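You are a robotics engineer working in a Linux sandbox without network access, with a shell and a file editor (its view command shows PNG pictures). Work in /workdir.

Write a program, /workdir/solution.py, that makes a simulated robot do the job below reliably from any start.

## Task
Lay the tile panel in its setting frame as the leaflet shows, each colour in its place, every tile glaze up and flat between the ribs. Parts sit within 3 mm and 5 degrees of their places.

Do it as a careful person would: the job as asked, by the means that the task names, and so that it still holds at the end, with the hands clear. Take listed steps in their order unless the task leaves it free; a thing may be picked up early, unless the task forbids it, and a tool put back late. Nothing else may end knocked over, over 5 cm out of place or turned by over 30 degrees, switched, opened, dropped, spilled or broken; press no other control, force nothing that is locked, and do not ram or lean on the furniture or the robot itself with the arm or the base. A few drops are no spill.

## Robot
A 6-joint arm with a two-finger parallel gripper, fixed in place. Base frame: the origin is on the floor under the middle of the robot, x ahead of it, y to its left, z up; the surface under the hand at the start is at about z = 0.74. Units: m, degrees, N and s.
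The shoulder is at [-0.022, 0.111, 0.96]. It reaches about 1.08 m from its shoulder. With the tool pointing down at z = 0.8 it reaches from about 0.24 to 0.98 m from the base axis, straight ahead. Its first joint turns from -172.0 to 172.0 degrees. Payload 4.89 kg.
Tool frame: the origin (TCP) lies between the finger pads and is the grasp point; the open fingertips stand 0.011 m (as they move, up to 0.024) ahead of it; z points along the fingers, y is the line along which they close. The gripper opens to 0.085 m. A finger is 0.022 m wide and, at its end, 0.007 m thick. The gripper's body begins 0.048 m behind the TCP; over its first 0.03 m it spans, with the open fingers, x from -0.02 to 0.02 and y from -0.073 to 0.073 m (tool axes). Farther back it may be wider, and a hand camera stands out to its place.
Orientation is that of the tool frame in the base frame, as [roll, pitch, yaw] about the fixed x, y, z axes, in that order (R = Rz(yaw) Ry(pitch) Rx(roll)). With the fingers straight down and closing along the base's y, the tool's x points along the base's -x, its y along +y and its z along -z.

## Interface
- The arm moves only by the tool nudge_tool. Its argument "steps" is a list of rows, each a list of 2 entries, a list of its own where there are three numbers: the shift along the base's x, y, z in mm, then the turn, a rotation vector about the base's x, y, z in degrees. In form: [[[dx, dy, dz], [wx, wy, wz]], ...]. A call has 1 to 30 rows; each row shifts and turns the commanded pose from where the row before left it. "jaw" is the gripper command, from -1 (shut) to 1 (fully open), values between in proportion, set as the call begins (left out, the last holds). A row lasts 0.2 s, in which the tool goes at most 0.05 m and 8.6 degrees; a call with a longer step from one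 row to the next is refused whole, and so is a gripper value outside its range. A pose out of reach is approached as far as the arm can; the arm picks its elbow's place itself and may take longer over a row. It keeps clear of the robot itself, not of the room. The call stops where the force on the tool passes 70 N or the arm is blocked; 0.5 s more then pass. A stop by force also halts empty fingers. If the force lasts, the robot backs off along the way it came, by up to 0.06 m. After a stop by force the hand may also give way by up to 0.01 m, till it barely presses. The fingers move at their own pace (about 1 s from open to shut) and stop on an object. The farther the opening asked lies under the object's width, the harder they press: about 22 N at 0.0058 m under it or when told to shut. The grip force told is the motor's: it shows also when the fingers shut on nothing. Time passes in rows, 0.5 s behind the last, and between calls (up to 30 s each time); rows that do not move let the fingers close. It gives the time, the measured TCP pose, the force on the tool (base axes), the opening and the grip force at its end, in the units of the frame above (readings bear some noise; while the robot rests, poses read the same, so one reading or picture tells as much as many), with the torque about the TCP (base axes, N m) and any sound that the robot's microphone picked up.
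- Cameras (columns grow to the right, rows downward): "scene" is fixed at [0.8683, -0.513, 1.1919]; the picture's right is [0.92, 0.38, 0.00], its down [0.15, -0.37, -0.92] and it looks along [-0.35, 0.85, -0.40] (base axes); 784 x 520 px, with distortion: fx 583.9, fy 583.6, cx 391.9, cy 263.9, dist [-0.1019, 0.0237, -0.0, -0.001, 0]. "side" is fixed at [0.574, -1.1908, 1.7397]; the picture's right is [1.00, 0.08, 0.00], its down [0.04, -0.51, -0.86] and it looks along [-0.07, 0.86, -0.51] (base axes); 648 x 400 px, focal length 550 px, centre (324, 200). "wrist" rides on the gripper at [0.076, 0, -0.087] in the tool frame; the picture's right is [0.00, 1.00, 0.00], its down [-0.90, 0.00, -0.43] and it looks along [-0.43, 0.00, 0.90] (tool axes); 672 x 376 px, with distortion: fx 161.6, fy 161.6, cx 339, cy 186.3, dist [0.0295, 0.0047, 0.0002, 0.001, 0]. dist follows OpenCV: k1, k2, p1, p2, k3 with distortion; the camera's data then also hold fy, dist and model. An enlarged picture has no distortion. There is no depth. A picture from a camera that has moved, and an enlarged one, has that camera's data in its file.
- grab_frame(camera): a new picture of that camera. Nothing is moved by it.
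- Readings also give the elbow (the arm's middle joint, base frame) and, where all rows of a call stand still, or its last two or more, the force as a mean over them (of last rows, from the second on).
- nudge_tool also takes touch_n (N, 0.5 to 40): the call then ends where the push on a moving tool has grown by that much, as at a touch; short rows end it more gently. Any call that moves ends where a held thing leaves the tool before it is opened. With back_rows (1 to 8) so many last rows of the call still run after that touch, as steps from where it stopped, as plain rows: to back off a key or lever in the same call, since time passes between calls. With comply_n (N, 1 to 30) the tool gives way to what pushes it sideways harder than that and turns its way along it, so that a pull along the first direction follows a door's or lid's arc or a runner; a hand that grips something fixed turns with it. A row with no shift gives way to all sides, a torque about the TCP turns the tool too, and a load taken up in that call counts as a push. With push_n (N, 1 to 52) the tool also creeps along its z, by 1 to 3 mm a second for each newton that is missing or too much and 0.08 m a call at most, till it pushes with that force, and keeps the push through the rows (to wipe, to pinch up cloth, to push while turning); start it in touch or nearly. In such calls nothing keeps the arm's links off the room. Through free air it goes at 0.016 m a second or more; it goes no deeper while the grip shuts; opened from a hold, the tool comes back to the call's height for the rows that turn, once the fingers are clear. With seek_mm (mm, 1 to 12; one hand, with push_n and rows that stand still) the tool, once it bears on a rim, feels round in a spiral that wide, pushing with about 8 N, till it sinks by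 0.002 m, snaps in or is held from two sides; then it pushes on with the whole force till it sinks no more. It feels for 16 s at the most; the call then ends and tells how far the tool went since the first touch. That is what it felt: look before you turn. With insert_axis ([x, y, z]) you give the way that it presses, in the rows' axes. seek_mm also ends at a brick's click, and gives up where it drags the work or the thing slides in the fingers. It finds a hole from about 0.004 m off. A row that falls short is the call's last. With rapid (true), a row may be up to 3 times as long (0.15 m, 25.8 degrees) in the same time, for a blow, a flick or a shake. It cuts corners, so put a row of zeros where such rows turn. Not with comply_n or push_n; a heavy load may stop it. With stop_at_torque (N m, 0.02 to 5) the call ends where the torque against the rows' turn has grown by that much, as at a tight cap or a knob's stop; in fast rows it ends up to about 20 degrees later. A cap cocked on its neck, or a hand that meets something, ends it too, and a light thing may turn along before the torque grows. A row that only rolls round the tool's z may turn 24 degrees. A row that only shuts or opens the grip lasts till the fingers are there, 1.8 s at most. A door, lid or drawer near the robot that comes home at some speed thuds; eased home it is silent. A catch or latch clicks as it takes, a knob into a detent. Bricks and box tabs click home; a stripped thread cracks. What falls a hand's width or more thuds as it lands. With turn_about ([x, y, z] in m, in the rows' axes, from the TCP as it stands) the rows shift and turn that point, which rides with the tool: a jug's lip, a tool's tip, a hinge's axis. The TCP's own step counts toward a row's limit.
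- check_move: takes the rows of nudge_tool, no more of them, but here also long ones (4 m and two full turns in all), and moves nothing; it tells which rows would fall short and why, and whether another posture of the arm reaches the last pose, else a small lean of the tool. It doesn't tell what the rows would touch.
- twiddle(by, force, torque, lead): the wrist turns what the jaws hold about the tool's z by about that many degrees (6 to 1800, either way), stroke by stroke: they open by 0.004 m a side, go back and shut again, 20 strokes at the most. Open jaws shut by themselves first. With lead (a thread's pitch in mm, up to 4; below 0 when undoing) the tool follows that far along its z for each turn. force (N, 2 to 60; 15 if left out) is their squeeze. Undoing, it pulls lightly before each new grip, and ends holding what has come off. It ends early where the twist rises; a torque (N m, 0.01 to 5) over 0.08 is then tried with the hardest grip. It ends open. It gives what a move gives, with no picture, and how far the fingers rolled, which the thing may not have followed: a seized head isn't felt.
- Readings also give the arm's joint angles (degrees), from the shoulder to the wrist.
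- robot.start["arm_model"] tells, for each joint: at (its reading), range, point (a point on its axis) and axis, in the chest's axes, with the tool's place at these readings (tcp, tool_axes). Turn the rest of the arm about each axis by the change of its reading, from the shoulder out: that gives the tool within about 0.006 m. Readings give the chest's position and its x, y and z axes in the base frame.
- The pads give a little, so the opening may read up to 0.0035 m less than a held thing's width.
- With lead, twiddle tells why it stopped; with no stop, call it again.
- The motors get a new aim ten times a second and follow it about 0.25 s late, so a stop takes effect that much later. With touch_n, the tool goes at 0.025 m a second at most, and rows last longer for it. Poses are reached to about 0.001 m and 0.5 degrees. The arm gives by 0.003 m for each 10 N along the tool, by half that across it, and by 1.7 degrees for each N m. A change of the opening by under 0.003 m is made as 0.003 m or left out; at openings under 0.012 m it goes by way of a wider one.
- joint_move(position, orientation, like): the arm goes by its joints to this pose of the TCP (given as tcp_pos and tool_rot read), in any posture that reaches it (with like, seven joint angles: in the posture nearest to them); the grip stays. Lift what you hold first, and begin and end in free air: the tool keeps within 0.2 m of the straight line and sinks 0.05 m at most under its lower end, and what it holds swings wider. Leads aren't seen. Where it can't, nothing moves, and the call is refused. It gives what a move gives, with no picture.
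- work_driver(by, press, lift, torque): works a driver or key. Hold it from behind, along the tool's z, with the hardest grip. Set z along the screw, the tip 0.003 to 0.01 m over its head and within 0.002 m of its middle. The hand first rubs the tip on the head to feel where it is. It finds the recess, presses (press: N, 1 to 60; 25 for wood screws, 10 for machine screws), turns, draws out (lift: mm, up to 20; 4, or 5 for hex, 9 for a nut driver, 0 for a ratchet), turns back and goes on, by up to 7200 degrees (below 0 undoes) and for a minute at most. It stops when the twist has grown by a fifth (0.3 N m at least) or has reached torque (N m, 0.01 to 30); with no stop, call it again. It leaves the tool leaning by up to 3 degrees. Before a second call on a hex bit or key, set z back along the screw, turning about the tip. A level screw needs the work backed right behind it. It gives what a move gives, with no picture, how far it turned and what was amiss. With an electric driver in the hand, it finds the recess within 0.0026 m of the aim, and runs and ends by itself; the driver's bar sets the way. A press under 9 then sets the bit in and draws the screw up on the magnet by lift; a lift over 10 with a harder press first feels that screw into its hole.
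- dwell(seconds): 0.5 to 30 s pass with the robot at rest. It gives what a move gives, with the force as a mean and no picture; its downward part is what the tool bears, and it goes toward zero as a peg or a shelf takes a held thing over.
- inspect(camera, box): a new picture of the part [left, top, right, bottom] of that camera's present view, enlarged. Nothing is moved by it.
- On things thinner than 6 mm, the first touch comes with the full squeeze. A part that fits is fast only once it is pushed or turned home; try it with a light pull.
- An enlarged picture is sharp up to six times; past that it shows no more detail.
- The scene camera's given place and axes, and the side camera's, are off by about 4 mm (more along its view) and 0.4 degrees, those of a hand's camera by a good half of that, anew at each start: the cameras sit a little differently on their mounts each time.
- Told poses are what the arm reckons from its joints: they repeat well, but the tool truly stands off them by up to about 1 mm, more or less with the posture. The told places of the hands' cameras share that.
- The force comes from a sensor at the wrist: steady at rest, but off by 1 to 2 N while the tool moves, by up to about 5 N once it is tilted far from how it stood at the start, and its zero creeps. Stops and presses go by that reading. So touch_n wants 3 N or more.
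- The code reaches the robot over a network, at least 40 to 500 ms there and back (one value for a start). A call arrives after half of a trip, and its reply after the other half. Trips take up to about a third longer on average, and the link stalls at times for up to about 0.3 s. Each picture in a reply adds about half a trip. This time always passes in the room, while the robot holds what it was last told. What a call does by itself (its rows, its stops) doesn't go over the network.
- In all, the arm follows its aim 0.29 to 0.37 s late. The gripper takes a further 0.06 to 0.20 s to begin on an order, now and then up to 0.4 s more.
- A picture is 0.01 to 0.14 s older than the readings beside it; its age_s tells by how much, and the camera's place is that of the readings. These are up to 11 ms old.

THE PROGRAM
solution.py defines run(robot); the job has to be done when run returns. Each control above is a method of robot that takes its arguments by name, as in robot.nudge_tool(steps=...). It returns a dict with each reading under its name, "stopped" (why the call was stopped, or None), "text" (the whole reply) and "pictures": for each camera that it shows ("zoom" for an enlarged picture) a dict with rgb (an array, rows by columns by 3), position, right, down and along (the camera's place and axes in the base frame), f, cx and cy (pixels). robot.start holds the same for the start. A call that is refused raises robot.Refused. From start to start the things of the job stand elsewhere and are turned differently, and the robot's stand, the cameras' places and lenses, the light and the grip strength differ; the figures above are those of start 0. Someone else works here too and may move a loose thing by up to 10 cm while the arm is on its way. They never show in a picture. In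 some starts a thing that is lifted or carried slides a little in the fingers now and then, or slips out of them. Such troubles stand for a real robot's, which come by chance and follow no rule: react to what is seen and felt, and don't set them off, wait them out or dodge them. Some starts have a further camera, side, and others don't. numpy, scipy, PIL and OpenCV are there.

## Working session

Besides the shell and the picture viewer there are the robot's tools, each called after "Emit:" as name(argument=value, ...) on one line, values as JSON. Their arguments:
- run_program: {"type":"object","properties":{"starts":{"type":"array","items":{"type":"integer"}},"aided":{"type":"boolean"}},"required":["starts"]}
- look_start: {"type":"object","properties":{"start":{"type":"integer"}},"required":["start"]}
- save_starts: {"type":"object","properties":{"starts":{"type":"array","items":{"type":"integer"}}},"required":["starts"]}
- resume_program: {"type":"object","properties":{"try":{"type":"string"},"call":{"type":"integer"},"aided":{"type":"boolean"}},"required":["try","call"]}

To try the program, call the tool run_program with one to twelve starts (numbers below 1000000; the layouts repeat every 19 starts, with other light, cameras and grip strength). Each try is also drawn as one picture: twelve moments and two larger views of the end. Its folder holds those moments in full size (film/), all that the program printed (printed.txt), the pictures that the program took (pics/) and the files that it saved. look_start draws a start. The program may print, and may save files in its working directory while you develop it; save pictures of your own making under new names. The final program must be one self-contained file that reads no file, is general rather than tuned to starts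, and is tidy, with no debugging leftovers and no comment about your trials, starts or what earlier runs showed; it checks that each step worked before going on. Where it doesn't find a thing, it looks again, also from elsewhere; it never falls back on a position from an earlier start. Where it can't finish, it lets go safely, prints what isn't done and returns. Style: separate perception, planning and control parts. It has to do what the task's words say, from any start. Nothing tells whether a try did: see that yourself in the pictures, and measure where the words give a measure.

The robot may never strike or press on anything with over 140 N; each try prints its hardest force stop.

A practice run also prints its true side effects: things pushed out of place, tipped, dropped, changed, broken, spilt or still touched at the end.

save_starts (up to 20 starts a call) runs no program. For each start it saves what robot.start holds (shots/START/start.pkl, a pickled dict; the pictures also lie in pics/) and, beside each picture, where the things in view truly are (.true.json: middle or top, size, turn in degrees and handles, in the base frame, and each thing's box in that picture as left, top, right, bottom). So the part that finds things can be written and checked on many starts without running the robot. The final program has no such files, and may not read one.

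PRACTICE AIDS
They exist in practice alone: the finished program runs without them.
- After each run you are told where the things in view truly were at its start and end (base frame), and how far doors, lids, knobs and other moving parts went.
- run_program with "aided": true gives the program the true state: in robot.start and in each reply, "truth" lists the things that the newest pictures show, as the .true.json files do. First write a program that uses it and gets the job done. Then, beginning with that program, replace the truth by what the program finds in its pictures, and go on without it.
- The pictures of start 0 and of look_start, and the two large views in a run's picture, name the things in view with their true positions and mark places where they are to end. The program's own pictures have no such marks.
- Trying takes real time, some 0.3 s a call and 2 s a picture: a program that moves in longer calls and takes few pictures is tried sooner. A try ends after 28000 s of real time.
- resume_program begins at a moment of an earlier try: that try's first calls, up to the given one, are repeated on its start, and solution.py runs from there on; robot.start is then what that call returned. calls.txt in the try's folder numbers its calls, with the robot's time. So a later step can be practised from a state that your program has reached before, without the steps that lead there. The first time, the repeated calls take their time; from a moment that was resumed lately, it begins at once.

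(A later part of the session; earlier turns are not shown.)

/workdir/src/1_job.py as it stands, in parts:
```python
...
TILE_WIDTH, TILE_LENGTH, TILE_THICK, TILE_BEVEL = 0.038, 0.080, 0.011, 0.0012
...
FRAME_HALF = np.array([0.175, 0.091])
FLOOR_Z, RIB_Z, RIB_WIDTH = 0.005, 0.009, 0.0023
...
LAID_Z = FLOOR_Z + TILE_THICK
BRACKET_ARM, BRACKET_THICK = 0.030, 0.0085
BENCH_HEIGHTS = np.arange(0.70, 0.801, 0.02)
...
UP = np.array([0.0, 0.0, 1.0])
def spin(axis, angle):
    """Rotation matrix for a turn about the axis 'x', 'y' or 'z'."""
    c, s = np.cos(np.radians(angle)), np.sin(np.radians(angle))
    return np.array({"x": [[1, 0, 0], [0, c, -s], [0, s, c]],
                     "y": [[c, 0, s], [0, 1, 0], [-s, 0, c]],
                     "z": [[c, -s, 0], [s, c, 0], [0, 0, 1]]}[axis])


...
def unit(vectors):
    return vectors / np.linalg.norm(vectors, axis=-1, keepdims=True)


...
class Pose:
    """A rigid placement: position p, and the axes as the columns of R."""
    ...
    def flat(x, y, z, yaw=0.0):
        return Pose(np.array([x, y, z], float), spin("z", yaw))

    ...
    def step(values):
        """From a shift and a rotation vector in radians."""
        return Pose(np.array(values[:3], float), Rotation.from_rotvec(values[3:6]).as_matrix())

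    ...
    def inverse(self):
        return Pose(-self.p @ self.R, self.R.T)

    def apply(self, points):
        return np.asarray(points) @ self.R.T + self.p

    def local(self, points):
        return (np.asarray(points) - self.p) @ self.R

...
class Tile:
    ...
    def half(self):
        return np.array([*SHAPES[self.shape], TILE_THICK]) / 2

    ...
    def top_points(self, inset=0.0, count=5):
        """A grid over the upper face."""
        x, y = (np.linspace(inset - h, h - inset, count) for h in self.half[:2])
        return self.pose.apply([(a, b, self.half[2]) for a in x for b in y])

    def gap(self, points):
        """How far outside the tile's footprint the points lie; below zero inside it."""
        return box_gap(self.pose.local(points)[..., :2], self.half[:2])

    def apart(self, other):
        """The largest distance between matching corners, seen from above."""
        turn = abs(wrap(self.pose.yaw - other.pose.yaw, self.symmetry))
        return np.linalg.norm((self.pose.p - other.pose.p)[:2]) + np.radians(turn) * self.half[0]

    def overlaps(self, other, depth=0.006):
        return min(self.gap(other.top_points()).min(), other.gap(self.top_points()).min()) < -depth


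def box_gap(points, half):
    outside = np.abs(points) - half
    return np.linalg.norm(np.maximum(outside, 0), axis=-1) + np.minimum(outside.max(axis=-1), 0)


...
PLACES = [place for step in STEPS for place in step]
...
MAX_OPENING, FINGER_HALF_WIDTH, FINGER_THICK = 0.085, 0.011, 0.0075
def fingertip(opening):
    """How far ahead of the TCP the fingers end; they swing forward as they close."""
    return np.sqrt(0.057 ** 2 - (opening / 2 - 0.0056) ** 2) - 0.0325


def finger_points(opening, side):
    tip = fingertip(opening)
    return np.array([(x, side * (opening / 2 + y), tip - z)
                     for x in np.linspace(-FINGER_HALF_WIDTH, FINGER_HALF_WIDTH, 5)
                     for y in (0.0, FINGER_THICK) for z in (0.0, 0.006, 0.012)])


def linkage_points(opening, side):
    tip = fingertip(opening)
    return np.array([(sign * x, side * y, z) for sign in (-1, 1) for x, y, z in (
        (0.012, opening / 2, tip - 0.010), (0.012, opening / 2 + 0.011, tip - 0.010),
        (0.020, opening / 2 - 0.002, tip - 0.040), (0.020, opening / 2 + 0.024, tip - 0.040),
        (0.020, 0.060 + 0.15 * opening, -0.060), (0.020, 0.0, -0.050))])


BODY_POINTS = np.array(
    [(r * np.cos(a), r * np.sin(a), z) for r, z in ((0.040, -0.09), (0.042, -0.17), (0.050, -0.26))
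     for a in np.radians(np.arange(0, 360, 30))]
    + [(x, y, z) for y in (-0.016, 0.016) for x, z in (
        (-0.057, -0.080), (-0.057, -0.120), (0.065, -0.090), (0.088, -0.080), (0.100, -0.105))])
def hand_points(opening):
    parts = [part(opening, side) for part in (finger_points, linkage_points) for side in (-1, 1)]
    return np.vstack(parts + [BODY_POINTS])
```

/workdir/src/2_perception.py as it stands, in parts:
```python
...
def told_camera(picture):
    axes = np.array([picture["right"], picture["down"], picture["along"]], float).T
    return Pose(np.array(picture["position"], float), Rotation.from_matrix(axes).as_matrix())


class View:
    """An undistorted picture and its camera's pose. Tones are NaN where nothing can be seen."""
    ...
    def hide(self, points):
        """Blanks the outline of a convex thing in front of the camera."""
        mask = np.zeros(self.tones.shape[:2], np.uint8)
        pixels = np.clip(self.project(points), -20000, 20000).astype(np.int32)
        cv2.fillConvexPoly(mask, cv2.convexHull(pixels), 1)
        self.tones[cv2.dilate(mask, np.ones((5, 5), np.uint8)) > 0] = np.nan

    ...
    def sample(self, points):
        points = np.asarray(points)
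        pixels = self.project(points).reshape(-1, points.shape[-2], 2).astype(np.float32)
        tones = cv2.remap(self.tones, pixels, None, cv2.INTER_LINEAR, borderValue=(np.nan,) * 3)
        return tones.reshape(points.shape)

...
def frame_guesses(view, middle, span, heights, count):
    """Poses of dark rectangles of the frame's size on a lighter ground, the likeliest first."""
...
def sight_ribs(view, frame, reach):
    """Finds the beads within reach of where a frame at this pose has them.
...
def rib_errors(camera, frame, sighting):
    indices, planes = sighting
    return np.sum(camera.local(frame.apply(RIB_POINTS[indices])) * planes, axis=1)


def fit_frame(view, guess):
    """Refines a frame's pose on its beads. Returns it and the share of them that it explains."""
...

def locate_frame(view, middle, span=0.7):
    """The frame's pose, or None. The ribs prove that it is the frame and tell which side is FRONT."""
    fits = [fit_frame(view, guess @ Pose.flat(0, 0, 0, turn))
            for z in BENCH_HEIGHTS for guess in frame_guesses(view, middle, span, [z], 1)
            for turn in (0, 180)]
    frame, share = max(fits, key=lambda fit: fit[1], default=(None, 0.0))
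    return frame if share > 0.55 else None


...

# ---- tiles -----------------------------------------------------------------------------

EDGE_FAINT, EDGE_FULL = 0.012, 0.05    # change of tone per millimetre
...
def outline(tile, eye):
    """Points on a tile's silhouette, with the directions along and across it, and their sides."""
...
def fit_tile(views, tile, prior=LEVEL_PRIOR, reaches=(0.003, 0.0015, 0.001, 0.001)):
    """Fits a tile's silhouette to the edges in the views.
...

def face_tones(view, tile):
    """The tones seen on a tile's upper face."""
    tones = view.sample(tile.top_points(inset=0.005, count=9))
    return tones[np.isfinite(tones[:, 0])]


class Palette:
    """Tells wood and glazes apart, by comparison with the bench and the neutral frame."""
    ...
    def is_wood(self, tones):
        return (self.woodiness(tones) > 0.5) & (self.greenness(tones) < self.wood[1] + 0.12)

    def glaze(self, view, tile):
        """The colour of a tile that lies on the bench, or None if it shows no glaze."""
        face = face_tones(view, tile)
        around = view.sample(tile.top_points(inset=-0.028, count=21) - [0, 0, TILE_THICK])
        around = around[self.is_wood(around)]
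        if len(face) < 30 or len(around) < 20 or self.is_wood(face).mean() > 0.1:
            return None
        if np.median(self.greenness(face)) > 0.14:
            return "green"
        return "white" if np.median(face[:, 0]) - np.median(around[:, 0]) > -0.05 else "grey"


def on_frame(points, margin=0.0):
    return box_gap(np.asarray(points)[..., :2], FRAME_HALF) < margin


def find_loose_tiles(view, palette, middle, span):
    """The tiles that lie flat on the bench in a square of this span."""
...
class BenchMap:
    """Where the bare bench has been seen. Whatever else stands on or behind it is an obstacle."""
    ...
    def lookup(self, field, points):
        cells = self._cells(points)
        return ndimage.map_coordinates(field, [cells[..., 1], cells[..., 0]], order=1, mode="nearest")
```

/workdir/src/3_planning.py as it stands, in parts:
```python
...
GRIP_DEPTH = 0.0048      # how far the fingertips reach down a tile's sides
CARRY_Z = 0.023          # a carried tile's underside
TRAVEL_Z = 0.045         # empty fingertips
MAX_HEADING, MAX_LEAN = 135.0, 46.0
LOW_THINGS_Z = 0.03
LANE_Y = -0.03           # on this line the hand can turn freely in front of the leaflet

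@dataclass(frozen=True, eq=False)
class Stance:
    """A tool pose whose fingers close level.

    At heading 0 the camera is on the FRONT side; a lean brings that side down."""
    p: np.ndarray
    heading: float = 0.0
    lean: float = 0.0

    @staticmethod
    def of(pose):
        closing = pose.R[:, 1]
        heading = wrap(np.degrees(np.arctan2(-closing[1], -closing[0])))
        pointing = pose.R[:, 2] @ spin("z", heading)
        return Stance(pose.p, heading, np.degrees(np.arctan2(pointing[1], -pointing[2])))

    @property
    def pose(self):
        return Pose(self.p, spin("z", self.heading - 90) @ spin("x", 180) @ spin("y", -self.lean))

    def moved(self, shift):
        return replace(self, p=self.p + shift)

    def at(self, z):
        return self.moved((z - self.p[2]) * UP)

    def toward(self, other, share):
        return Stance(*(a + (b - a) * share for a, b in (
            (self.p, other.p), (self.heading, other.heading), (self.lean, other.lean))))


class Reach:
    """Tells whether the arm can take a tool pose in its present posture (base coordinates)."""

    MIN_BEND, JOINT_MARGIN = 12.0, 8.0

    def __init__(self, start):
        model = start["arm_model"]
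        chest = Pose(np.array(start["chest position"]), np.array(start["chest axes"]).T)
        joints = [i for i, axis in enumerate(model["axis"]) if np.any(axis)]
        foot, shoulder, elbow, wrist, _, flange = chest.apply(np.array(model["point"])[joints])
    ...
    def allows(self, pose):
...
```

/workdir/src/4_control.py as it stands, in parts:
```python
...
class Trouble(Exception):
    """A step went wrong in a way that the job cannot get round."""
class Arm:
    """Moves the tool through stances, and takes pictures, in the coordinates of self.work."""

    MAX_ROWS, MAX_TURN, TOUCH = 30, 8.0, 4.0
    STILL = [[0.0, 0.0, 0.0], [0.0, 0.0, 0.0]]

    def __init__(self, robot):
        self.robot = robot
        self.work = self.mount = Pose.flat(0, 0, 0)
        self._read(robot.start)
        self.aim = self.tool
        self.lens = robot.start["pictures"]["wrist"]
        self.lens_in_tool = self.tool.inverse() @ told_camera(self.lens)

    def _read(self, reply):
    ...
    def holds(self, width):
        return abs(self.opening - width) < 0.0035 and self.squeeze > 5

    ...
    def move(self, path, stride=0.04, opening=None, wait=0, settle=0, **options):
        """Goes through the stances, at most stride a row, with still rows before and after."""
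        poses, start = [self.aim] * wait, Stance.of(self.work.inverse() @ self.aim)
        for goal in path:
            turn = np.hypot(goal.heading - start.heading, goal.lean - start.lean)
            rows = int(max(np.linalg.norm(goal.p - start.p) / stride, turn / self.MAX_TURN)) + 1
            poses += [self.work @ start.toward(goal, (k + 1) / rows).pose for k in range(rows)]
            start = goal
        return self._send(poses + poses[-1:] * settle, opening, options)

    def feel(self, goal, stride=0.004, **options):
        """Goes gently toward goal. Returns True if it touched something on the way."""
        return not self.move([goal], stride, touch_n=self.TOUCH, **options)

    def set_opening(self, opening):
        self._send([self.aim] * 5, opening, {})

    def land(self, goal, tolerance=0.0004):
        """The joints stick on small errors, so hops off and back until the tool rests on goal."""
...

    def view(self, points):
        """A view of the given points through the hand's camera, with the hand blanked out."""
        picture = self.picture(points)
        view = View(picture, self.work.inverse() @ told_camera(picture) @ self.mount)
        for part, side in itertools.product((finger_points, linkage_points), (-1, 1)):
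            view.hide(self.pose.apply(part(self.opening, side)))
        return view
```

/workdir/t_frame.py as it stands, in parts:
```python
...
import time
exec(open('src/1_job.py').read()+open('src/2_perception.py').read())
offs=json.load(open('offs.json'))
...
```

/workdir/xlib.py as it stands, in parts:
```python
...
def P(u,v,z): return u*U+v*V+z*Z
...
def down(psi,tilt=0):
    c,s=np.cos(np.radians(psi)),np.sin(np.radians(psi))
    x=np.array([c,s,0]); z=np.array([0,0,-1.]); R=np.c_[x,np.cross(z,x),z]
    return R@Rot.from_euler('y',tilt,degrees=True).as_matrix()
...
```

View /workdir/v/a.jpg

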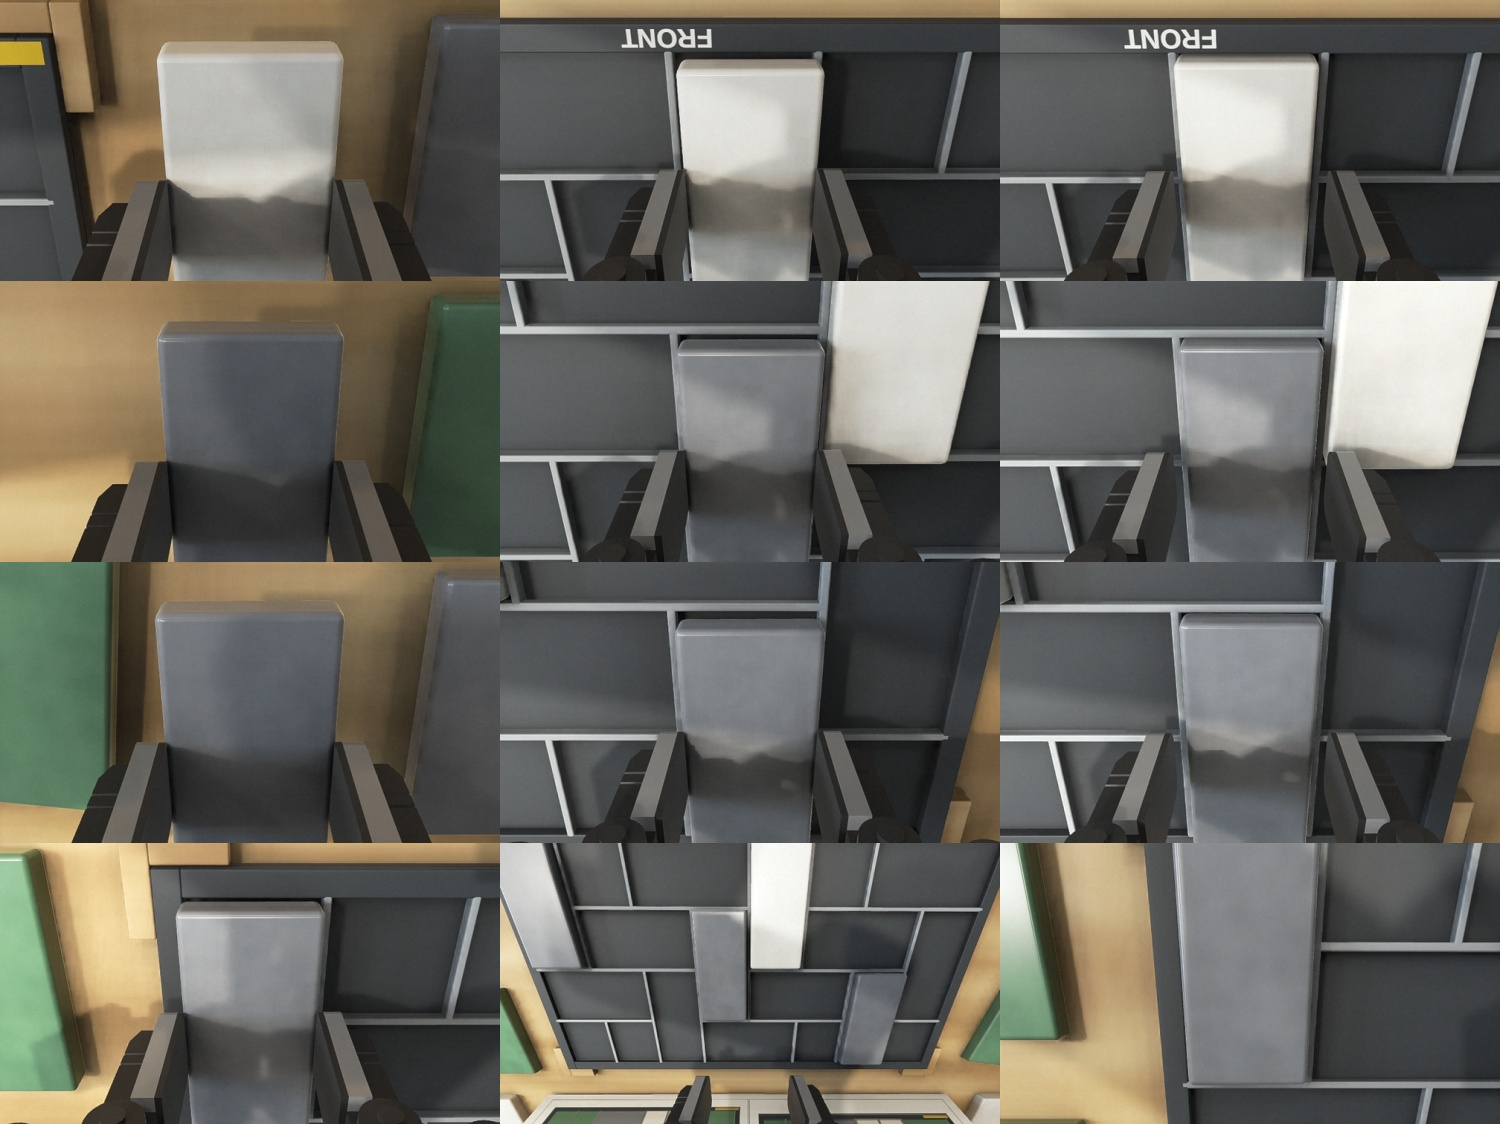

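```bash
cd /workdir; python3 - <<'EOF'
import re
p='src/2_perception.py'; s=open(p).read()
old=s[s.index('def locate_frame('):s.index('# ---- tiles ---')]
new='''def locate_frame(view, middle, span, heights):
    """The frame's pose, or None. The ribs prove that it is the frame and tell which side is FRONT."""
    fits = [fit_frame(view, guess @ Pose.flat(0, 0, 0, turn))
            for z in heights for guess in frame_guesses(view, middle, span, [z], 1)
            for turn in (0, 180)]
    frame, share = max(fits, key=lambda fit: fit[1], default=(None, 0.0))
    return frame if share > 0.55 else None


def calibrate(views, touched):
    """Corrects the frame's pose, now near the origin, and the mount of the hand's camera.

    touched is a point on the frame's floor that the fingers felt: it ties heights to them.
    Returns the two corrections and the typical error that is left, and moves the views to match."""
    told = [view.pose for view in views]
    prior = np.array([0.003] * 3 + [0.006] * 3)
    values, frame = np.zeros(12), Pose.flat(0, 0, 0)
    for reach in (0.008, 0.003, 0.0015):
        sightings = [sight_ribs(view, Pose.flat(0, 0, 0), reach) for view in views]

        def errors(v, seen=sightings):
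            placed, mounted = Pose.step(v[:6]), Pose.step(v[6:])
            ribs = [rib_errors(camera @ mounted, placed, one) for camera, one in zip(told, seen)]
            height = placed.local(touched)[2] - FLOOR_Z
            return np.concatenate(ribs + [np.full(20, height), 0.0002 * v[6:] / prior])

        fit = optimize.least_squares(errors, values, loss="soft_l1", f_scale=0.0003,
                                     x_scale=0.001, gtol=None)
        values, frame, mount = fit.x, Pose.step(fit.x[:6]), Pose.step(fit.x[6:])
        for view, camera in zip(views, told):
            view.pose = frame.inverse() @ camera @ mount
    ribs = np.abs(fit.fun[:-26])
    return frame, mount, np.median(ribs) if len(ribs) > 20 * len(views) else np.inf


'''
s=s.replace(old,new)
add='''def find_in_hand(view, tool, held):
    """Measures a held tile, which may have slid or pivoted between the pads; None if it isn't seen.

    Both held and the result are in tool coordinates."""
    points, _, across, sides = outline(replace(held, pose=tool @ held.pose), view.pose.p)
    pinch = Pose.flat(0, 0, fingertip(TILE_WIDTH) - 0.002)
    shifts = np.array([(x, 0.0, z) for x in range(-20, 21) for z in np.arange(-6, 6.1, 1.5)]) / 1000
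    best = (-np.inf, None)
    for pitch in np.arange(-30, 31, 2.5):
        pivot = pinch @ Pose(np.zeros(3), spin("y", pitch)) @ pinch.inverse()
        moved = tool.apply(pivot.apply(tool.local(points)) + shifts[:, None])
        change = view.sample(moved + 0.0005 * across) - view.sample(moved - 0.0005 * across)
        evidence = np.tanh(np.nan_to_num(np.linalg.norm(change, axis=-1)) / (3 * EDGE_FULL))
        by_side = [evidence[:, sides == k].mean(axis=1) for k in range(4)]
        scores = (np.mean(by_side, axis=0) + 0.5 * np.min(by_side, axis=0)
                  - np.abs(shifts) @ [5.0, 0.0, 15.0] - 0.006 * abs(pitch))
        if scores.max() > best[0]:
            best = (scores.max(), Pose.flat(*shifts[scores.argmax()]) @ pivot)
    freedom = np.abs(held.pose.R.T)
    prior = np.r_[freedom @ [0.002, 0.0005, 0.001], freedom @ [0.003, 0.02, 0.01]]
    tile, sides = fit_tile([view], replace(held, pose=tool @ best[1] @ held.pose), prior,
                           (0.0015, 0.001, 0.001))
    return replace(tile, pose=tool.inverse() @ tile.pose) if np.nanmean(sides) > 0.5 else None


def face_tones('''
s=s.replace('def face_tones(',add,1)
open(p,'w').write(s)

p='src/3_planning.py'; s=open(p).read()
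old=s[s.index('@dataclass(frozen=True, eq=False)\nclass Stance'):s.index('class Reach:')]
new='''UPRIGHT = spin("z", -90) @ spin("x", 180)


@dataclass(frozen=True, eq=False)
class Stance:
    """A tool pose, told by how it differs from the upright hand.

    At heading 0 the camera is on the FRONT side. A lean brings that side down, a roll one finger."""
    p: np.ndarray
    heading: float = 0.0
    roll: float = 0.0
    lean: float = 0.0

    @staticmethod
    def of(pose):
        return Stance(pose.p, *Rotation.from_matrix(pose.R @ UPRIGHT.T).as_euler("ZYX", degrees=True))

    @property
    def angles(self):
        return np.array([self.heading, self.roll, self.lean])

    @property
    def pose(self):
        return Pose(self.p, spin("z", self.heading) @ spin("y", self.roll) @ spin("x", self.lean) @ UPRIGHT)

    def moved(self, shift):
        return replace(self, p=self.p + shift)

    def toward(self, other, share):
        angles = self.angles + share * (other.angles - self.angles)
        return Stance(self.p + share * (other.p - self.p), *angles)

    def lowest(self, points):
        """The height of the lowest of these points, given in tool coordinates."""
        return self.pose.apply(points)[:, 2].min()

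    def lifting(self, points, z):
        """This stance at the height that puts the lowest of the points at z."""
        return self.moved((z - self.lowest(points)) * UP)


'''
s=s.replace(old,new)
old=s[s.index('@dataclass(frozen=True, eq=False)\nclass Grasp'):]
new='''@dataclass(frozen=True, eq=False)
class Grasp:
    stance: Stance
    width: float
    cost: float
    direct: bool    # the tile can go straight into the frame as it is held
    opening: float = MAX_OPENING

    @property
    def above(self):
        """The stance from which the open hand goes straight down."""
        rise = TRAVEL_Z - self.stance.lowest(tip_points(self.opening))
        return self.stance.moved(max(rise, 0.03) * UP)


def shortfall(clearance, wanted):
    return max(0.0, wanted - clearance) / wanted


class Planner:
    """Chooses grasps, resting places and routes that keep the hand clear of things."""

    def __init__(self, reach, panel, bench):
        self.reach, self.panel, self.bench = reach, panel, bench

    def reachable(self, stance):
        return abs(stance.heading) <= MAX_HEADING and self.reach.allows(self.panel @ stance.pose)

    def workable(self, stance):
        return self.reachable(stance) and self.reachable(stance.moved(0.04 * UP))

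    def tall_clearance(self, points):
        return self.bench.lookup(self.bench.tall, points).min()

    def low_clearance(self, points, tiles):
        """The least distance to the frame with its brackets, to tiles and to other low things."""
        points = points[points[:, 2] < points[:, 2].min() + LOW_THINGS_Z + 0.01]
        z, corner = points[:, 2], np.abs(points[:, :2]) - FRAME_HALF - BRACKET_THICK + BRACKET_ARM / 2
        frame = np.minimum(box_gap(points[:, :2], FRAME_HALF), box_gap(corner, BRACKET_ARM / 2))
        gaps = [np.maximum(frame, z - RIB_Z),
                np.maximum(self.bench.lookup(self.bench.low, points), z - LOW_THINGS_Z)]
        return np.min(gaps + [tile.clearance(points) for tile in tiles])

    def pinches(self, tile):
        """Every way to pinch the tile that is in reach, with what it costs apart from clearances."""
        on_bench = tile.pose.p[2] < TILE_THICK / 2 + 0.001
        for quarter, lean in itertools.product(range(4), LEANS if on_bench else LEANS[:1]):
            length, width = 2 * tile.half[:2][::-1 if quarter % 2 else 1]
            direct = lean == 0 and width == TILE_WIDTH
            depths = (GRIP_DEPTH, 0.0036) if direct or not on_bench else (TILE_THICK - 0.0025,)
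            hand = Stance(np.zeros(3), 90.0 + 90 * quarter, lean=lean)
            forward = spin("z", hand.heading) @ [0.0, 1.0, 0.0]
            pad = hand.pose.apply(finger_points(width, 1) * [1, 0, 1])
            slides = np.linspace(0.01 - length / 2, length / 2 - 0.01, 9)
            for depth, slide in itertools.product(depths, slides):
                touching = pad[pad[:, 2] < pad[:, 2].min() + depth - 0.001].mean(axis=0)
                spot = slide * forward - touching
                spot[2] = tile.half[2] - depth - pad[:, 2].min()
                stance = Stance.of(tile.pose @ hand.moved(spot).pose)
                cost = ((0 if direct else 3 + lean / 20) + 2 * (depth < GRIP_DEPTH)
                        + (slide / 0.018) ** 2 + abs(stance.heading) / 300)
                if self.workable(stance):
                    yield Grasp(stance, width, cost, direct)

    def best_grasp(self, tile, others):
        """The cheapest grasp with room for the hand, or None."""
        near = [other for other in others
                if other is not tile and np.linalg.norm(other.pose.p - tile.pose.p) < 0.2]
        best = None
        for grasp in sorted(self.pinches(tile), key=lambda one: one.cost):
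            if best and grasp.cost >= best.cost:
                break
            for margin in (0.005, 0.0035, 0.0022):
                opening = min(grasp.width + 2 * margin, MAX_OPENING)
                points = grasp.stance.pose.apply(hand_points(opening))
                low, tall = self.low_clearance(points, near), self.tall_clearance(points)
                cost = (grasp.cost + 3 * shortfall(low, 0.003) + 4 * shortfall(tall, 0.012)
                        + 2 * shortfall((opening - grasp.width) / 2, 0.005))
                if (low > 0.0005 and tall > -0.004 and points[:, 2].min() > 0.001
                        and (best is None or cost < best.cost)):
                    best = replace(grasp, opening=opening, cost=cost)
        return best

    def viewpoint(self, target, heading):
        """An upright stance in reach from which the camera sees target between the open fingers."""
        for back in np.arange(0.0, 0.25, 0.02):
            z = TRAVEL_Z + fingertip(TILE_WIDTH) + 0.8 * back
            stance = Stance(np.array([target[0], target[1], z]), heading)
            stance = stance.moved(back * stance.pose.R[:, 0])
            clear = self.tall_clearance(stance.pose.apply(hand_points(MAX_OPENING))) > 0.003
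            if clear and self.reachable(stance):
                return stance
        return None

    def overlook(self, x, z):
        """A stance on the lane, drawn toward the robot as far as its reach demands."""
        stance = Stance(np.array([x, LANE_Y, z]))
        home = unit((self.panel.local(self.reach.shoulder) - stance.p) * [1, 1, 0])
        drawn = (stance.moved(back * home) for back in np.arange(0, 0.5, 0.02))
        return next((one for one in drawn if self.reachable(one)), stance)

    def resting_stance(self, now, held, opening, tiles):
        """Where to set the held tile down so that an upright hand can take it again, or None."""
        level = Stance.of(Pose.flat(0, 0, TILE_THICK / 2) @ held.pose.inverse())
        spots = itertools.product(np.arange(-0.45, 0.451, 0.015), np.arange(-0.09, 0.121, 0.015))
        options = [(np.linalg.norm(spot - now.p[:2]) + 0.5 * abs(spot[1] - LANE_Y) + abs(turn) / 900, spot, turn)
                   for spot in spots for turn in (0.0, 45.0, -45.0) if not on_frame(spot, 0.03)]
        for wanted in (0.016, 0.008, 0.003):
            for _, spot, heading in sorted(options):
                tile = replace(held, pose=Pose.flat(*spot, TILE_THICK / 2, heading - level.heading))
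                stance = Stance.of(tile.pose @ held.pose.inverse())
                body = tile.top_points(count=7) * [1, 1, 0]
                points = stance.pose.apply(hand_points(opening))
                if (self.bench.lookup(self.bench.inside, body).min() > wanted / 2
                        and self.workable(stance) and self.low_clearance(body, tiles) > wanted
                        and self.low_clearance(points, tiles) > 0.002
                        and self.tall_clearance(points) > 0.01):
                    again = self.best_grasp(tile, tiles)
                    if again and again.direct:
                        return stance
        return None

    def laying_stance(self, now, held, place, laid):
        """The stance that puts the held tile exactly in its place, turned the handiest way."""
        def cost(stance):
            tall = self.tall_clearance(stance.pose.apply(hand_points(TILE_WIDTH)))
            return (10 * (not self.workable(stance)) + 2 * (abs(stance.heading) > 100)
                    + 0.5 * (release_rise(stance, laid) > 0) + 0.6 * shortfall(tall, 0.01)
                    + abs(stance.heading - now.heading) / 250 + abs(stance.heading) / 300)

        return min((Stance.of(place.pose @ Pose.flat(0, 0, 0, turn) @ held.pose.inverse())
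                    for turn in np.arange(0, 360, place.symmetry)), key=cost)

    def route(self, start, goal, opening):
        """Waypoints to goal: straight if that is clear, else by way of the lane."""
        points = hand_points(opening)

        def clearance(stance):
            return self.tall_clearance(stance.pose.apply(points))

        def to_lane(stance):
            return stance.moved([0.0, min(0.0, LANE_Y - stance.p[1]), 0.0])

        def worst(path):
            stances = [a.toward(b, share) for a, b in zip([start] + path, path)
                       for share in np.linspace(0, 1, 16)]
            return min(map(clearance, stances)) - (not all(map(self.reachable, stances[1:])))

        paths = [[goal], [to_lane(start), goal], [to_lane(goal), goal],
                 [to_lane(start), to_lane(goal), goal]]
        enough = min(0.015, clearance(start), clearance(goal)) - 0.002
        scores = [min(worst(path), enough) for path in paths]
        return paths[int(np.argmax(scores))]


def release_rise(stance, laid):
    """How far over the laying stance the fingers must let go, to stay off the tiles beside it."""
    tips = stance.pose.apply(np.vstack([tip_points(TILE_WIDTH), tip_points(TILE_WIDTH + 2 * RELEASE)]))
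    over = [tips[tile.gap(tips) < 0.002, 2] for tile in laid]
    return max(0.0, LAID_Z + 0.0007 - np.concatenate(over + [[np.inf]]).min())


'''
s=s.replace(old,new)
s=s.replace('''MAX_HEADING, MAX_LEAN = 135.0, 46.0
''','''RELEASE = 0.003          # how far each finger draws back to let go
MAX_HEADING = 135.0
LEANS = (0.0, 10.0, 20.0, 28.0, 35.0, 41.0, 46.0)
''')
s=s.replace("leaflet\n\n\nUPRIGHT","leaflet\nUPRIGHT")
open(p,'w').write(s)

p='src/1_job.py'; s=open(p).read()
s=s.replace('''    def gap(self, points):''','''    @property
    def corners(self):
        return self.pose.apply(list(itertools.product(*zip(-self.half, self.half))))

    def gap(self, points):''')
s=s.replace('''    def apart(self, other):''','''    def clearance(self, points):
        """How far beside or above the tile the points lie."""
        return np.maximum(self.gap(points), self.pose.local(points)[..., 2] - self.half[2])

    def apart(self, other):''')
s=s.replace('''def linkage_points(''','''def tip_points(opening):
    return np.vstack([finger_points(opening, side) for side in (-1, 1)])


def linkage_points(''')
s=s.replace('''    parts = [part(opening, side) for part in (finger_points, linkage_points) for side in (-1, 1)]
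    return np.vstack(parts + [BODY_POINTS])
''','''    return np.vstack([tip_points(opening), linkage_points(opening, -1), linkage_points(opening, 1),
                      BODY_POINTS])

''')
open(p,'w').write(s)

p='src/4_control.py'; s=open(p).read()
s=s.replace("    STILL = [[0.0, 0.0, 0.0], [0.0, 0.0, 0.0]]\n","")
s=s.replace("turn = np.hypot(goal.heading - start.heading, goal.lean - start.lean)","turn = np.abs(goal.angles - start.angles).sum()")
s=s.replace('''    def view(self, points):
        """A view of the given points through the hand's camera, with the hand blanked out."""
        picture = self.picture(points)
        view = View(picture, self.work.inverse() @ told_camera(picture) @ self.mount)
        for part, side in itertools.product((finger_points, linkage_points), (-1, 1)):
            view.hide(self.pose.apply(part(self.opening, side)))
        return view
''','''    def view(self, points, blank=(finger_points, linkage_points)):
        """A view of the given points through the hand's camera, with these parts of it blanked out."""
        picture = self.picture(points)
        view = View(picture, self.work.inverse() @ told_camera(picture) @ self.mount)
        for part, side in itertools.product(blank, (-1, 1)):
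            view.hide(self.pose.apply(part(self.opening, side)))
        return view
''')
s=s.replace('''        self.lens = robot.start["pictures"]["wrist"]
        self.lens_in_tool = self.tool.inverse() @ told_camera(self.lens)
''','''        self.lens_in_tool = self.tool.inverse() @ told_camera(robot.start["pictures"]["wrist"])
''')
open(p,'w').write(s)
EOF
cat > src/5_main.py <<'EOF'
# ======================================================================================
# The job
# ======================================================================================

PROBE_OPENING = 0.018
FRAME_CORNERS = np.array([(x, y, 0.0) for x in (-1, 1) for y in (-1, 1)]) * [*FRAME_HALF + 0.03, 0]


def square(middle, half, z=0.0):
    return np.array([(middle[0] + x * half, middle[1] + y * half, z) for x in (-1, 1) for y in (-1, 1)])


class Job:
    def __init__(self, robot):
        self.arm = Arm(robot)
        self.reach = Reach(robot.start)
        self.bench = BenchMap()
        self.planner = self.palette = None
        self.loose, self.laid = [], []
        self.held = None    # in tool coordinates

    @property
    def tiles(self):
        return self.loose + self.laid

    # ---- getting about -------------------------------------------------------------------

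    def go(self, *path, **options):
        if not self.arm.move(list(path), **options):
            raise Trouble(f"the arm could not go its way ({self.arm.stopped or 'out of reach'})")

    def travel(self, goal, opening=None):
        """Takes the empty hand up clear of the tiles and over to goal."""
        start = self.arm.stance
        tips = tip_points(self.arm.opening)
        if start.lowest(tips) < TRAVEL_Z - 0.005:
            start = start.lifting(tips, TRAVEL_Z)
            self.go(start)
        widest = max(self.arm.opening, opening or 0.0)
        self.go(*self.planner.route(start, goal, widest), opening=opening, settle=2)

    # ---- getting to know the bench -------------------------------------------------------

    def spot_frame(self):
        """The frame's rough pose in base coordinates, from whichever camera shows it."""
        arm = self.arm
        middle = arm.tool.p * [1, 1, 0] + BENCH_HEIGHTS.mean() * UP
        for camera in ("scene", "side"):
            if camera not in arm.robot.start["pictures"]:
                continue
            picture = arm.picture(square(middle, 0.9, middle[2]), camera)
            for guess in frame_guesses(View(picture, told_camera(picture)), middle, 1.8, BENCH_HEIGHTS, 3):
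                picture = arm.picture(guess.apply(FRAME_CORNERS * 1.1), camera)
                frame = locate_frame(View(picture, told_camera(picture)), guess.p, 0.7, BENCH_HEIGHTS)
                if frame:
                    return frame
        for turn in (0, 45, -90, -45):
            self.go(replace(arm.stance, heading=arm.stance.heading + turn), settle=1)
            frame = locate_frame(arm.view(square(middle, 0.45, middle[2])), middle, 1.2, BENCH_HEIGHTS)
            if frame:
                return frame
        raise Trouble("the setting frame was not found")

    def measure_frame(self):
        """Looks at the empty frame from several sides and feels its floor, to fix the coordinates."""
        arm = self.arm
        arm.work = self.spot_frame()
        for y, z in ((-0.02, 0.19), (-0.06, 0.25), (0.0, 0.15)):
            self.go(Stance(np.array([0.0, y, z])), opening=PROBE_OPENING, settle=2)
            frame = locate_frame(arm.view(FRAME_CORNERS * 1.2), np.zeros(3), 0.6, (-0.015, 0.0, 0.015))
            if frame:
                break
        else:
            raise Trouble("the setting frame was not seen from above")
        arm.work = arm.work @ frame
        views = [arm.view(FRAME_CORNERS)]
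        for x, heading in ((-0.10, 0), (-0.10, -90), (0.12, -90), (0.10, 0), (0.10, 90), (-0.12, 90)):
            stance = Stance(np.array([x, 0.0 if heading else 0.02, 0.08]), heading)
            self.go(stance, settle=2)
            views.append(arm.view(square(stance.pose.apply([0.03, 0.0, 0.0]), 0.075)))
        across = [place for place in PLACES if place.pose.yaw < 45]
        cell = min(across, key=lambda place: np.linalg.norm(place.pose.p))
        above = Stance(cell.pose.p).lifting(tip_points(PROBE_OPENING), 0.03)
        self.go(above)
        if not arm.feel(above.moved(-0.04 * UP), 0.002):
            raise Trouble("the floor of the frame was not felt")
        touched = np.array([*arm.pose.p[:2], arm.tips_z])
        self.go(above.moved(0.03 * UP))
        frame, arm.mount, error = calibrate(views, touched)
        if error > 0.0006:
            raise Trouble("the frame's ribs are not those of the leaflet")
        arm.work = arm.work @ frame
        self.palette = Palette(views[0])
        self.planner = Planner(self.reach, arm.work, self.bench)
        self.bench.add(views[0], self.palette, [])

    def note(self, view, middle, span):
        """Brings the list of loose tiles up to date with what a view shows. Returns those found."""
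        found = find_loose_tiles(view, self.palette, middle, span)
        self.loose = found + [tile for tile in self.loose if not self.palette.is_gone(view, tile)
                              and not any(tile.overlaps(new) for new in found)]
        return found

    def scan(self, x, z=0.17):
        """Looks over the bench around x."""
        self.travel(self.planner.overlook(x, z), PROBE_OPENING)
        middle = np.array([x, 0.03, 0.0])
        view = self.arm.view(square(middle, 0.17))
        self.bench.add(view, self.palette, self.note(view, middle, 0.42))

    def survey(self):
        """Looks over the bench on both sides of the frame, more closely while tiles are missing."""
        for x in (-0.26, -0.38, 0.26, 0.38):
            self.scan(x)
        for x in (0.32, 0.46, 0.20, -0.20, -0.32, -0.44):
            if len(self.tiles) < len(PLACES):
                self.scan(x, 0.13)

    # ---- handling tiles ------------------------------------------------------------------

    def choose(self, place):
        """The loose tile of the right kind that is easiest to take, and its grasp."""
        options = [(tile, self.planner.best_grasp(tile, self.tiles))
                   for tile in self.loose if tile.kind == place.kind]
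        return min(((tile, grasp) for tile, grasp in options if grasp), default=(None, None),
                   key=lambda item: item[1].cost + np.linalg.norm(item[0].pose.p - place.pose.p))

    def look_again(self, tile, grasp):
        """Goes over a tile and returns it as it lies now, or None if it is not there."""
        stance = grasp.above if grasp.stance.lean < 5 else self.planner.viewpoint(tile.pose.p, grasp.stance.heading)
        if stance is None:
            return tile
        self.travel(stance, max(grasp.opening, 0.07))
        found = self.note(self.arm.view(square(tile.pose.p, 0.075)), tile.pose.p, 0.22)
        return next((new for new in found if new.kind == tile.kind and new.overlaps(tile)), None)

    def pinch(self, tile, grasp):
        """Takes hold of a tile. Returns whether the hand has it."""
        arm = self.arm
        self.travel(grasp.above, grasp.opening)
        if not arm.feel(grasp.stance):
            arm.land(grasp.stance, 0.0007)
            arm.set_opening(grasp.width - 0.008)
            if arm.holds(grasp.width):
                pose = arm.pose.inverse() @ tile.pose
                self.held = replace(tile, pose=Pose(pose.p * [1, 0, 1], pose.R))
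                self.loose.remove(tile)
                return True
            arm.set_opening(grasp.opening)
        self.go(grasp.above)
        return False

    def still_held(self):
        if self.held and not self.arm.holds(2 * np.abs(self.held.pose.R[1]) @ self.held.half):
            self.held = None
        return self.held is not None

    def measure_held(self):
        """Looks at the tile in the hand. Returns whether it is still there."""
        if self.still_held():
            arm = self.arm
            view = arm.view(arm.pose.apply(self.held.top_points(-0.014, 2)), blank=())
            self.held = find_in_hand(view, arm.pose, self.held) or self.held
        return self.still_held()

    def carry(self, goal):
        """Brings the held tile over goal, low so that a slip does no harm. Returns whether it came along."""
        arm = self.arm
        start, goal = (stance.lifting(self.held.corners, CARRY_Z) for stance in (arm.stance, goal))
        if start.p[2] > arm.stance.p[2] + 0.003:
            arm.move([start], 0.012)
        if self.still_held():
            arm.move(self.planner.route(start, goal, arm.opening), 0.03, settle=1)
        return self.measure_held()

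    def let_go(self):
        arm = self.arm
        arm.set_opening(min(arm.opening + 2 * RELEASE, MAX_OPENING))
        self.held = None
        self.go(arm.stance.moved(0.012 * UP), stride=0.006)

    def set_aside(self):
        """Sets the held tile down on the bench where it can be taken squarely."""
        arm = self.arm
        goal = self.planner.resting_stance(arm.stance, self.held, arm.opening + 2 * RELEASE, self.tiles)
        if goal is None:
            raise Trouble("there is no room on the bench to change grip")
        if self.carry(goal):
            arm.feel(goal.lifting(self.held.corners, -0.002), 0.003)
            pose = arm.pose @ self.held.pose
            self.loose.append(replace(self.held, pose=Pose.flat(*pose.p[:2], TILE_THICK / 2, pose.yaw)))
            self.let_go()

    def let_in(self, place):
        """Lines the held tile up just over the ribs of its place and lets it in."""
        arm = self.arm

        def seat():
            return self.planner.laying_stance(arm.stance, self.held, place, self.laid)

        if not self.carry(seat()):
            return
        goal = seat()
        rise = release_rise(goal, self.laid)
        ready = goal.moved(max(rise, RIB_Z + 0.0013 - FLOOR_Z) * UP)
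        arm.move([goal.lifting(self.held.corners, CARRY_Z)])
        arm.feel(ready)
        arm.land(ready)
        if rise < ready.p[2] - goal.p[2] - 0.001:
            arm.feel(goal.moved((rise + 0.0003) * UP), 0.0015)
        self.let_go()

    def press(self, place):
        """Presses lightly on a place. Returns how far over a laid tile's face the fingers stopped."""
        arm = self.arm
        above = Stance(place.pose.p, arm.stance.heading).lifting(tip_points(PROBE_OPENING), LAID_Z + 0.012)
        self.go(above, opening=PROBE_OPENING, settle=2)
        arm.feel(above.moved(-0.016 * UP), 0.002)
        return arm.tips_z - LAID_Z

    def fill(self, place):
        for _ in range(8):
            tile, grasp = self.choose(place)
            if tile is None:
                self.survey()
                continue
            seen = self.look_again(tile, grasp)
            if seen is None:
                self.scan(tile.pose.p[0])
                continue
            grasp = self.planner.best_grasp(seen, self.tiles)
            if grasp is None or not self.pinch(seen, grasp):
                continue
            if not grasp.direct:
                self.set_aside()
                continue
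            self.let_in(place)
            if abs(self.press(place)) < 0.0012:
                self.laid.append(place)
                return
            raise Trouble("not seated")
        raise Trouble(f"no {place.kind} tile could be laid")

    def work(self):
        self.measure_frame()
        self.survey()
        for place in PLACES:
            self.fill(place)
        self.travel(self.planner.overlook(0.0, 0.17))
        self.arm.view(FRAME_CORNERS)


def run(robot):
    job = Job(robot)
    try:
        job.work()
    except Trouble as trouble:
        print("Not done:", trouble)
EOF
python3 - <<'EOF'
p='/workdir/src/2_perception.py'; s=open(p).read()
s=s.replace('''    def glaze(self, view, tile):''','''    def is_gone(self, view, tile):
        """Whether bare bench shows where the tile lay."""
        face = face_tones(view, tile)
        return len(face) > 20 and self.is_wood(face).mean() > 0.4

    def glaze(self, view, tile):''')
open(p,'w').write(s)
EOF
cat > src/z_dev.txt <<'EOF'


# ---- dev tail ----
import sys; sys.path.insert(0, '/workdir')
import devtail
run = devtail.install(globals())
EOF
cat > devtail.py <<'EOF'
"""dev only: records replies for offline replay, and logs what the Job's methods do"""
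import pickle, time, traceback, numpy as np
def strip(r):
    r=dict(r)
    if r.get('pictures'): r['pictures']={k:{a:b for a,b in v.items() if a!='rgb'} for k,v in r['pictures'].items()}
    return r
class Rec:
    def __init__(s,robot): s.robot=robot; s.start=robot.start; s.Refused=robot.Refused; s.log=[]; s.n=0; s.last=robot.start
    def __getattr__(s,name):
        f=getattr(s.robot,name)
        def g(**k):
            r=f(**k); s.n+=1; s.log.append((name,k,strip(r))); s.last=r; return r
        return g
def install(G):
    Job,Arm,Tile,Stance=G['Job'],G['Arm'],G['Tile'],G['Stance']; run0=G['run']; S={'out':None,'rec':None,'depth':0}
    def ang(R): return G['Rotation'].from_matrix(R).as_euler('ZYX',degrees=True)
    def fmt(v):
        if isinstance(v,Tile):
            a=ang(v.pose.R); return f"<{v.kind} {v.pose.p[0]*1e3:.1f},{v.pose.p[1]*1e3:.1f},{v.pose.p[2]*1e3:.1f} y{a[0]:.1f}"+(f" p{a[1]:.1f} r{a[2]:.1f}" if v.pose.tilt>.05 else '')+">"
        if isinstance(v,Stance): return f"[{v.p[0]*1e3:.1f},{v.p[1]*1e3:.1f},{v.p[2]*1e3:.1f} h{v.heading:.1f}"+(f" r{v.roll:.1f} l{v.lean:.1f}" if abs(v.roll)+abs(v.lean)>1 else '')+"]"
        if isinstance(v,G['Grasp']): return f"G{fmt(v.stance)} w{v.width*1e3:.0f} o{v.opening*1e3:.0f} c{v.cost:.1f}"
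        if isinstance(v,G['Pose']): return f"P({(v.p*1e3).round(1)} {ang(v.R).round(2)})"
        if isinstance(v,(float,np.floating)): return f"{v:.4f}"
        if isinstance(v,(list,tuple)): return '('+' '.join(map(fmt,v))+')' if len(v)<5 else f'({len(v)} items)'
        if isinstance(v,np.ndarray): return str(v.round(3)) if v.size<5 else 'arr'
        if isinstance(v,G['View']): return 'view'
        return str(v)
    G['fmt']=fmt
    def say(t): print(f"{S['rec'].n:4d} "+t,file=S['out'],flush=True)
    G['say']=say
    def wrap(owner,name,args=True,extra=None,pre=False):
        get=(lambda:owner[name]) if isinstance(owner,dict) else (lambda:getattr(owner,name))
        try: f=get()
        except (KeyError,AttributeError): return
        def g(*a,**k):
            b=a if isinstance(owner,dict) else a[1:]
            if pre: say(f"== {name} {fmt(b)}")
            r=f(*a,**k)
            if not pre: say(f"{name} {fmt(b) if args else ''} -> {fmt(r)} {extra(*a) if extra else ''}")
            return r
        if isinstance(owner,dict): owner[name]=g
        else: setattr(owner,name,g)
    st=lambda j,*a: f"at {fmt(j.arm.stance)} w{j.arm.opening*1e3:.1f} f{j.arm.squeeze:.0f} held {fmt(j.held)}"
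    for n in ('fill','recover','recall','check_panel'): wrap(Job,n,pre=True)
    for n in ('spot_frame','press','look_again','coax','find_lost','choose'): wrap(Job,n,args=False)
    wrap(Job,'scan',extra=lambda j,*a:f"{len(j.loose)} loose")
    wrap(Job,'survey',extra=lambda j,*a:'\n      '+'\n      '.join(fmt(t) for t in sorted(j.loose,key=lambda t:t.pose.p[0])))
    for n in ('pinch','measure_held','set_aside'): wrap(Job,n,args=False,extra=st)
    wrap(Arm,'land',extra=lambda a,*b:fmt(a.stance))
    for n in ('calibrate','locate_frame','find_stray'): wrap(G,n,args=False)
    send=Arm._send
    def _send(s,poses,opening,options):
        r=send(s,poses,opening,options)
        if not r: say(f"STOP {str(s.stopped)[:70]} at {fmt(s.stance)} goal {fmt(Stance.of(s.work.inverse()@poses[-1]))} F{S['rec'].last['wrist_force']} w{s.opening*1e3:.1f}")
        return r
    Arm._send=_send
    init=Job.__init__
    def _init(s,robot): init(s,robot); G['JOB']=s
    Job.__init__=_init
    def run(robot,out='log.txt',dump=True):
        rec=S['rec']=Rec(robot); S['out']=open(out,'w'); t=time.time(); c=time.process_time()
        try: run0(rec)
        except Exception:
            print(traceback.format_exc()[-1500:])
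        finally:
            j=G['JOB']; print(f"laid {len(j.laid)} calls {rec.n} clock {rec.last['clock']} real {time.time()-t:.0f} cpu {time.process_time()-c:.0f}")
            if dump: pickle.dump(dict(start=robot.start,log=rec.log,work=(j.arm.work.p,j.arm.work.R),mount=(j.arm.mount.p,j.arm.mount.R)),open('rec.pkl','wb'))
    return run
EOF
cat > build.sh <<'EOF'
#!/bin/sh
cd /workdir; cat src/[1-9]_*.py > lib.py; cp lib.py solution.py
[ "$1" = dev ] && cat src/z_dev.txt >> solution.py
[ -n "$2" ] && cat $2 >> solution.py
python3 -m pyflakes lib.py 2>/dev/null; python3 -c "import lib"
EOF
chmod +x build.sh; ./build.sh dev; cat runs/006_start0/calls.txt | head -12
```

```text
1 1.7 s nudge_tool
2 3.6 s nudge_tool
3 5.1 s nudge_tool
4 6.4 s nudge_tool
5 7.9 s nudge_tool
6 10.2 s nudge_tool
7 11.3 s nudge_tool
8 11.4 s inspect
9 13.4 s nudge_tool
10 14.9 s nudge_tool
11 16.4 s nudge_tool
12 17.9 s nudge_tool
```

Emit:
run_program(starts=[0])

```text
start 0: the program crashed; ended at 312 s after 200 calls; force stops 0; side effects: none; picture: runs/007_start0/film.png
truly, at the start (base frame, m): green long tile middle [0.365, 0.549, 0.754], turned -142.0 degrees; grey long tile middle [0.254, 0.52, 0.754], turned 45.0 degrees; white square tile middle [0.368, 0.688, 0.754], turned 45.0 degrees; green long tile middle [0.713, 0.06, 0.754], turned 45.0 degrees; grey long tile middle [0.76, 0.014, 0.754], turned 45.0 degrees; white square tile middle [0.789, 0.267, 0.754], turned 45.0 degrees; green long tile middle [0.207, 0.566, 0.754], turned 45.0 degrees; grey square tile middle [0.889, 0.161, 0.754], turned 136.0 degrees; white long tile middle [0.16, 0.613, 0.754], turned 45.0 degrees; green long tile middle [0.62, 0.154, 0.754], turned 45.0 degrees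; grey long tile middle [0.745, 0.185, 0.754], turned 45.0 degrees; white long tile middle [0.791, 0.138, 0.754], turned 45.0 degrees; grey long tile middle [0.332, 0.598, 0.754], turned 45.0 degrees; white long tile middle [0.3, 0.473, 0.754], turned 45.0 degrees; green square tile middle [0.835, 0.221, 0.754], turned 45.0 degrees; grey long tile middle [0.285, 0.644, 0.754], turned 45.0 degrees
truly, at the end (base frame, m): green long tile middle [0.365, 0.549, 0.754], turned -142.0 degrees; grey long tile middle [0.254, 0.52, 0.754], turned 45.0 degrees; white square tile middle [0.368, 0.688, 0.754], turned 45.0 degrees; green long tile middle [0.713, 0.06, 0.754], turned 45.0 degrees; grey long tile middle [0.76, 0.014, 0.754], turned 45.0 degrees; white square tile middle [0.789, 0.267, 0.754], turned 45.0 degrees; green long tile middle [0.207, 0.566, 0.754], turned 45.0 degrees; grey square tile middle [0.889, 0.161, 0.754], turned 136.0 degrees; white long tile middle [0.16, 0.613, 0.754], turned 45.0 degrees; green long tile middle [0.62, 0.154, 0.754], turned 45.0 degrees; grey long tile middle [0.745, 0.185, 0.754], turned 45.0 degrees; white long tile middle [0.791, 0.138, 0.754], turned 45.0 degrees; grey long tile middle [0.332, 0.598, 0.754], turned 45.0 degrees; white long tile middle [0.3, 0.473, 0.754], turned 45.0 degrees; green square tile middle [0.835, 0.221, 0.754], turned 45.0 degrees; grey long tile middle [0.285, 0.644, 0.754], turned 45.0 degrees
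Not done: no white square tile could be laid
Traceback (most recent call last):
  File "/workdir/devtail.py", line 66, in run
    j=G['JOB']; print(f"laid {len(j.laid)} calls {rec.n} clock {rec.last['clock']} real {time.time()-t:.0f} cpu {time.process_time()-c:.0f}")
                                                                ~~~~~~~~^^^^^^^^^
KeyError: 'clock'
```

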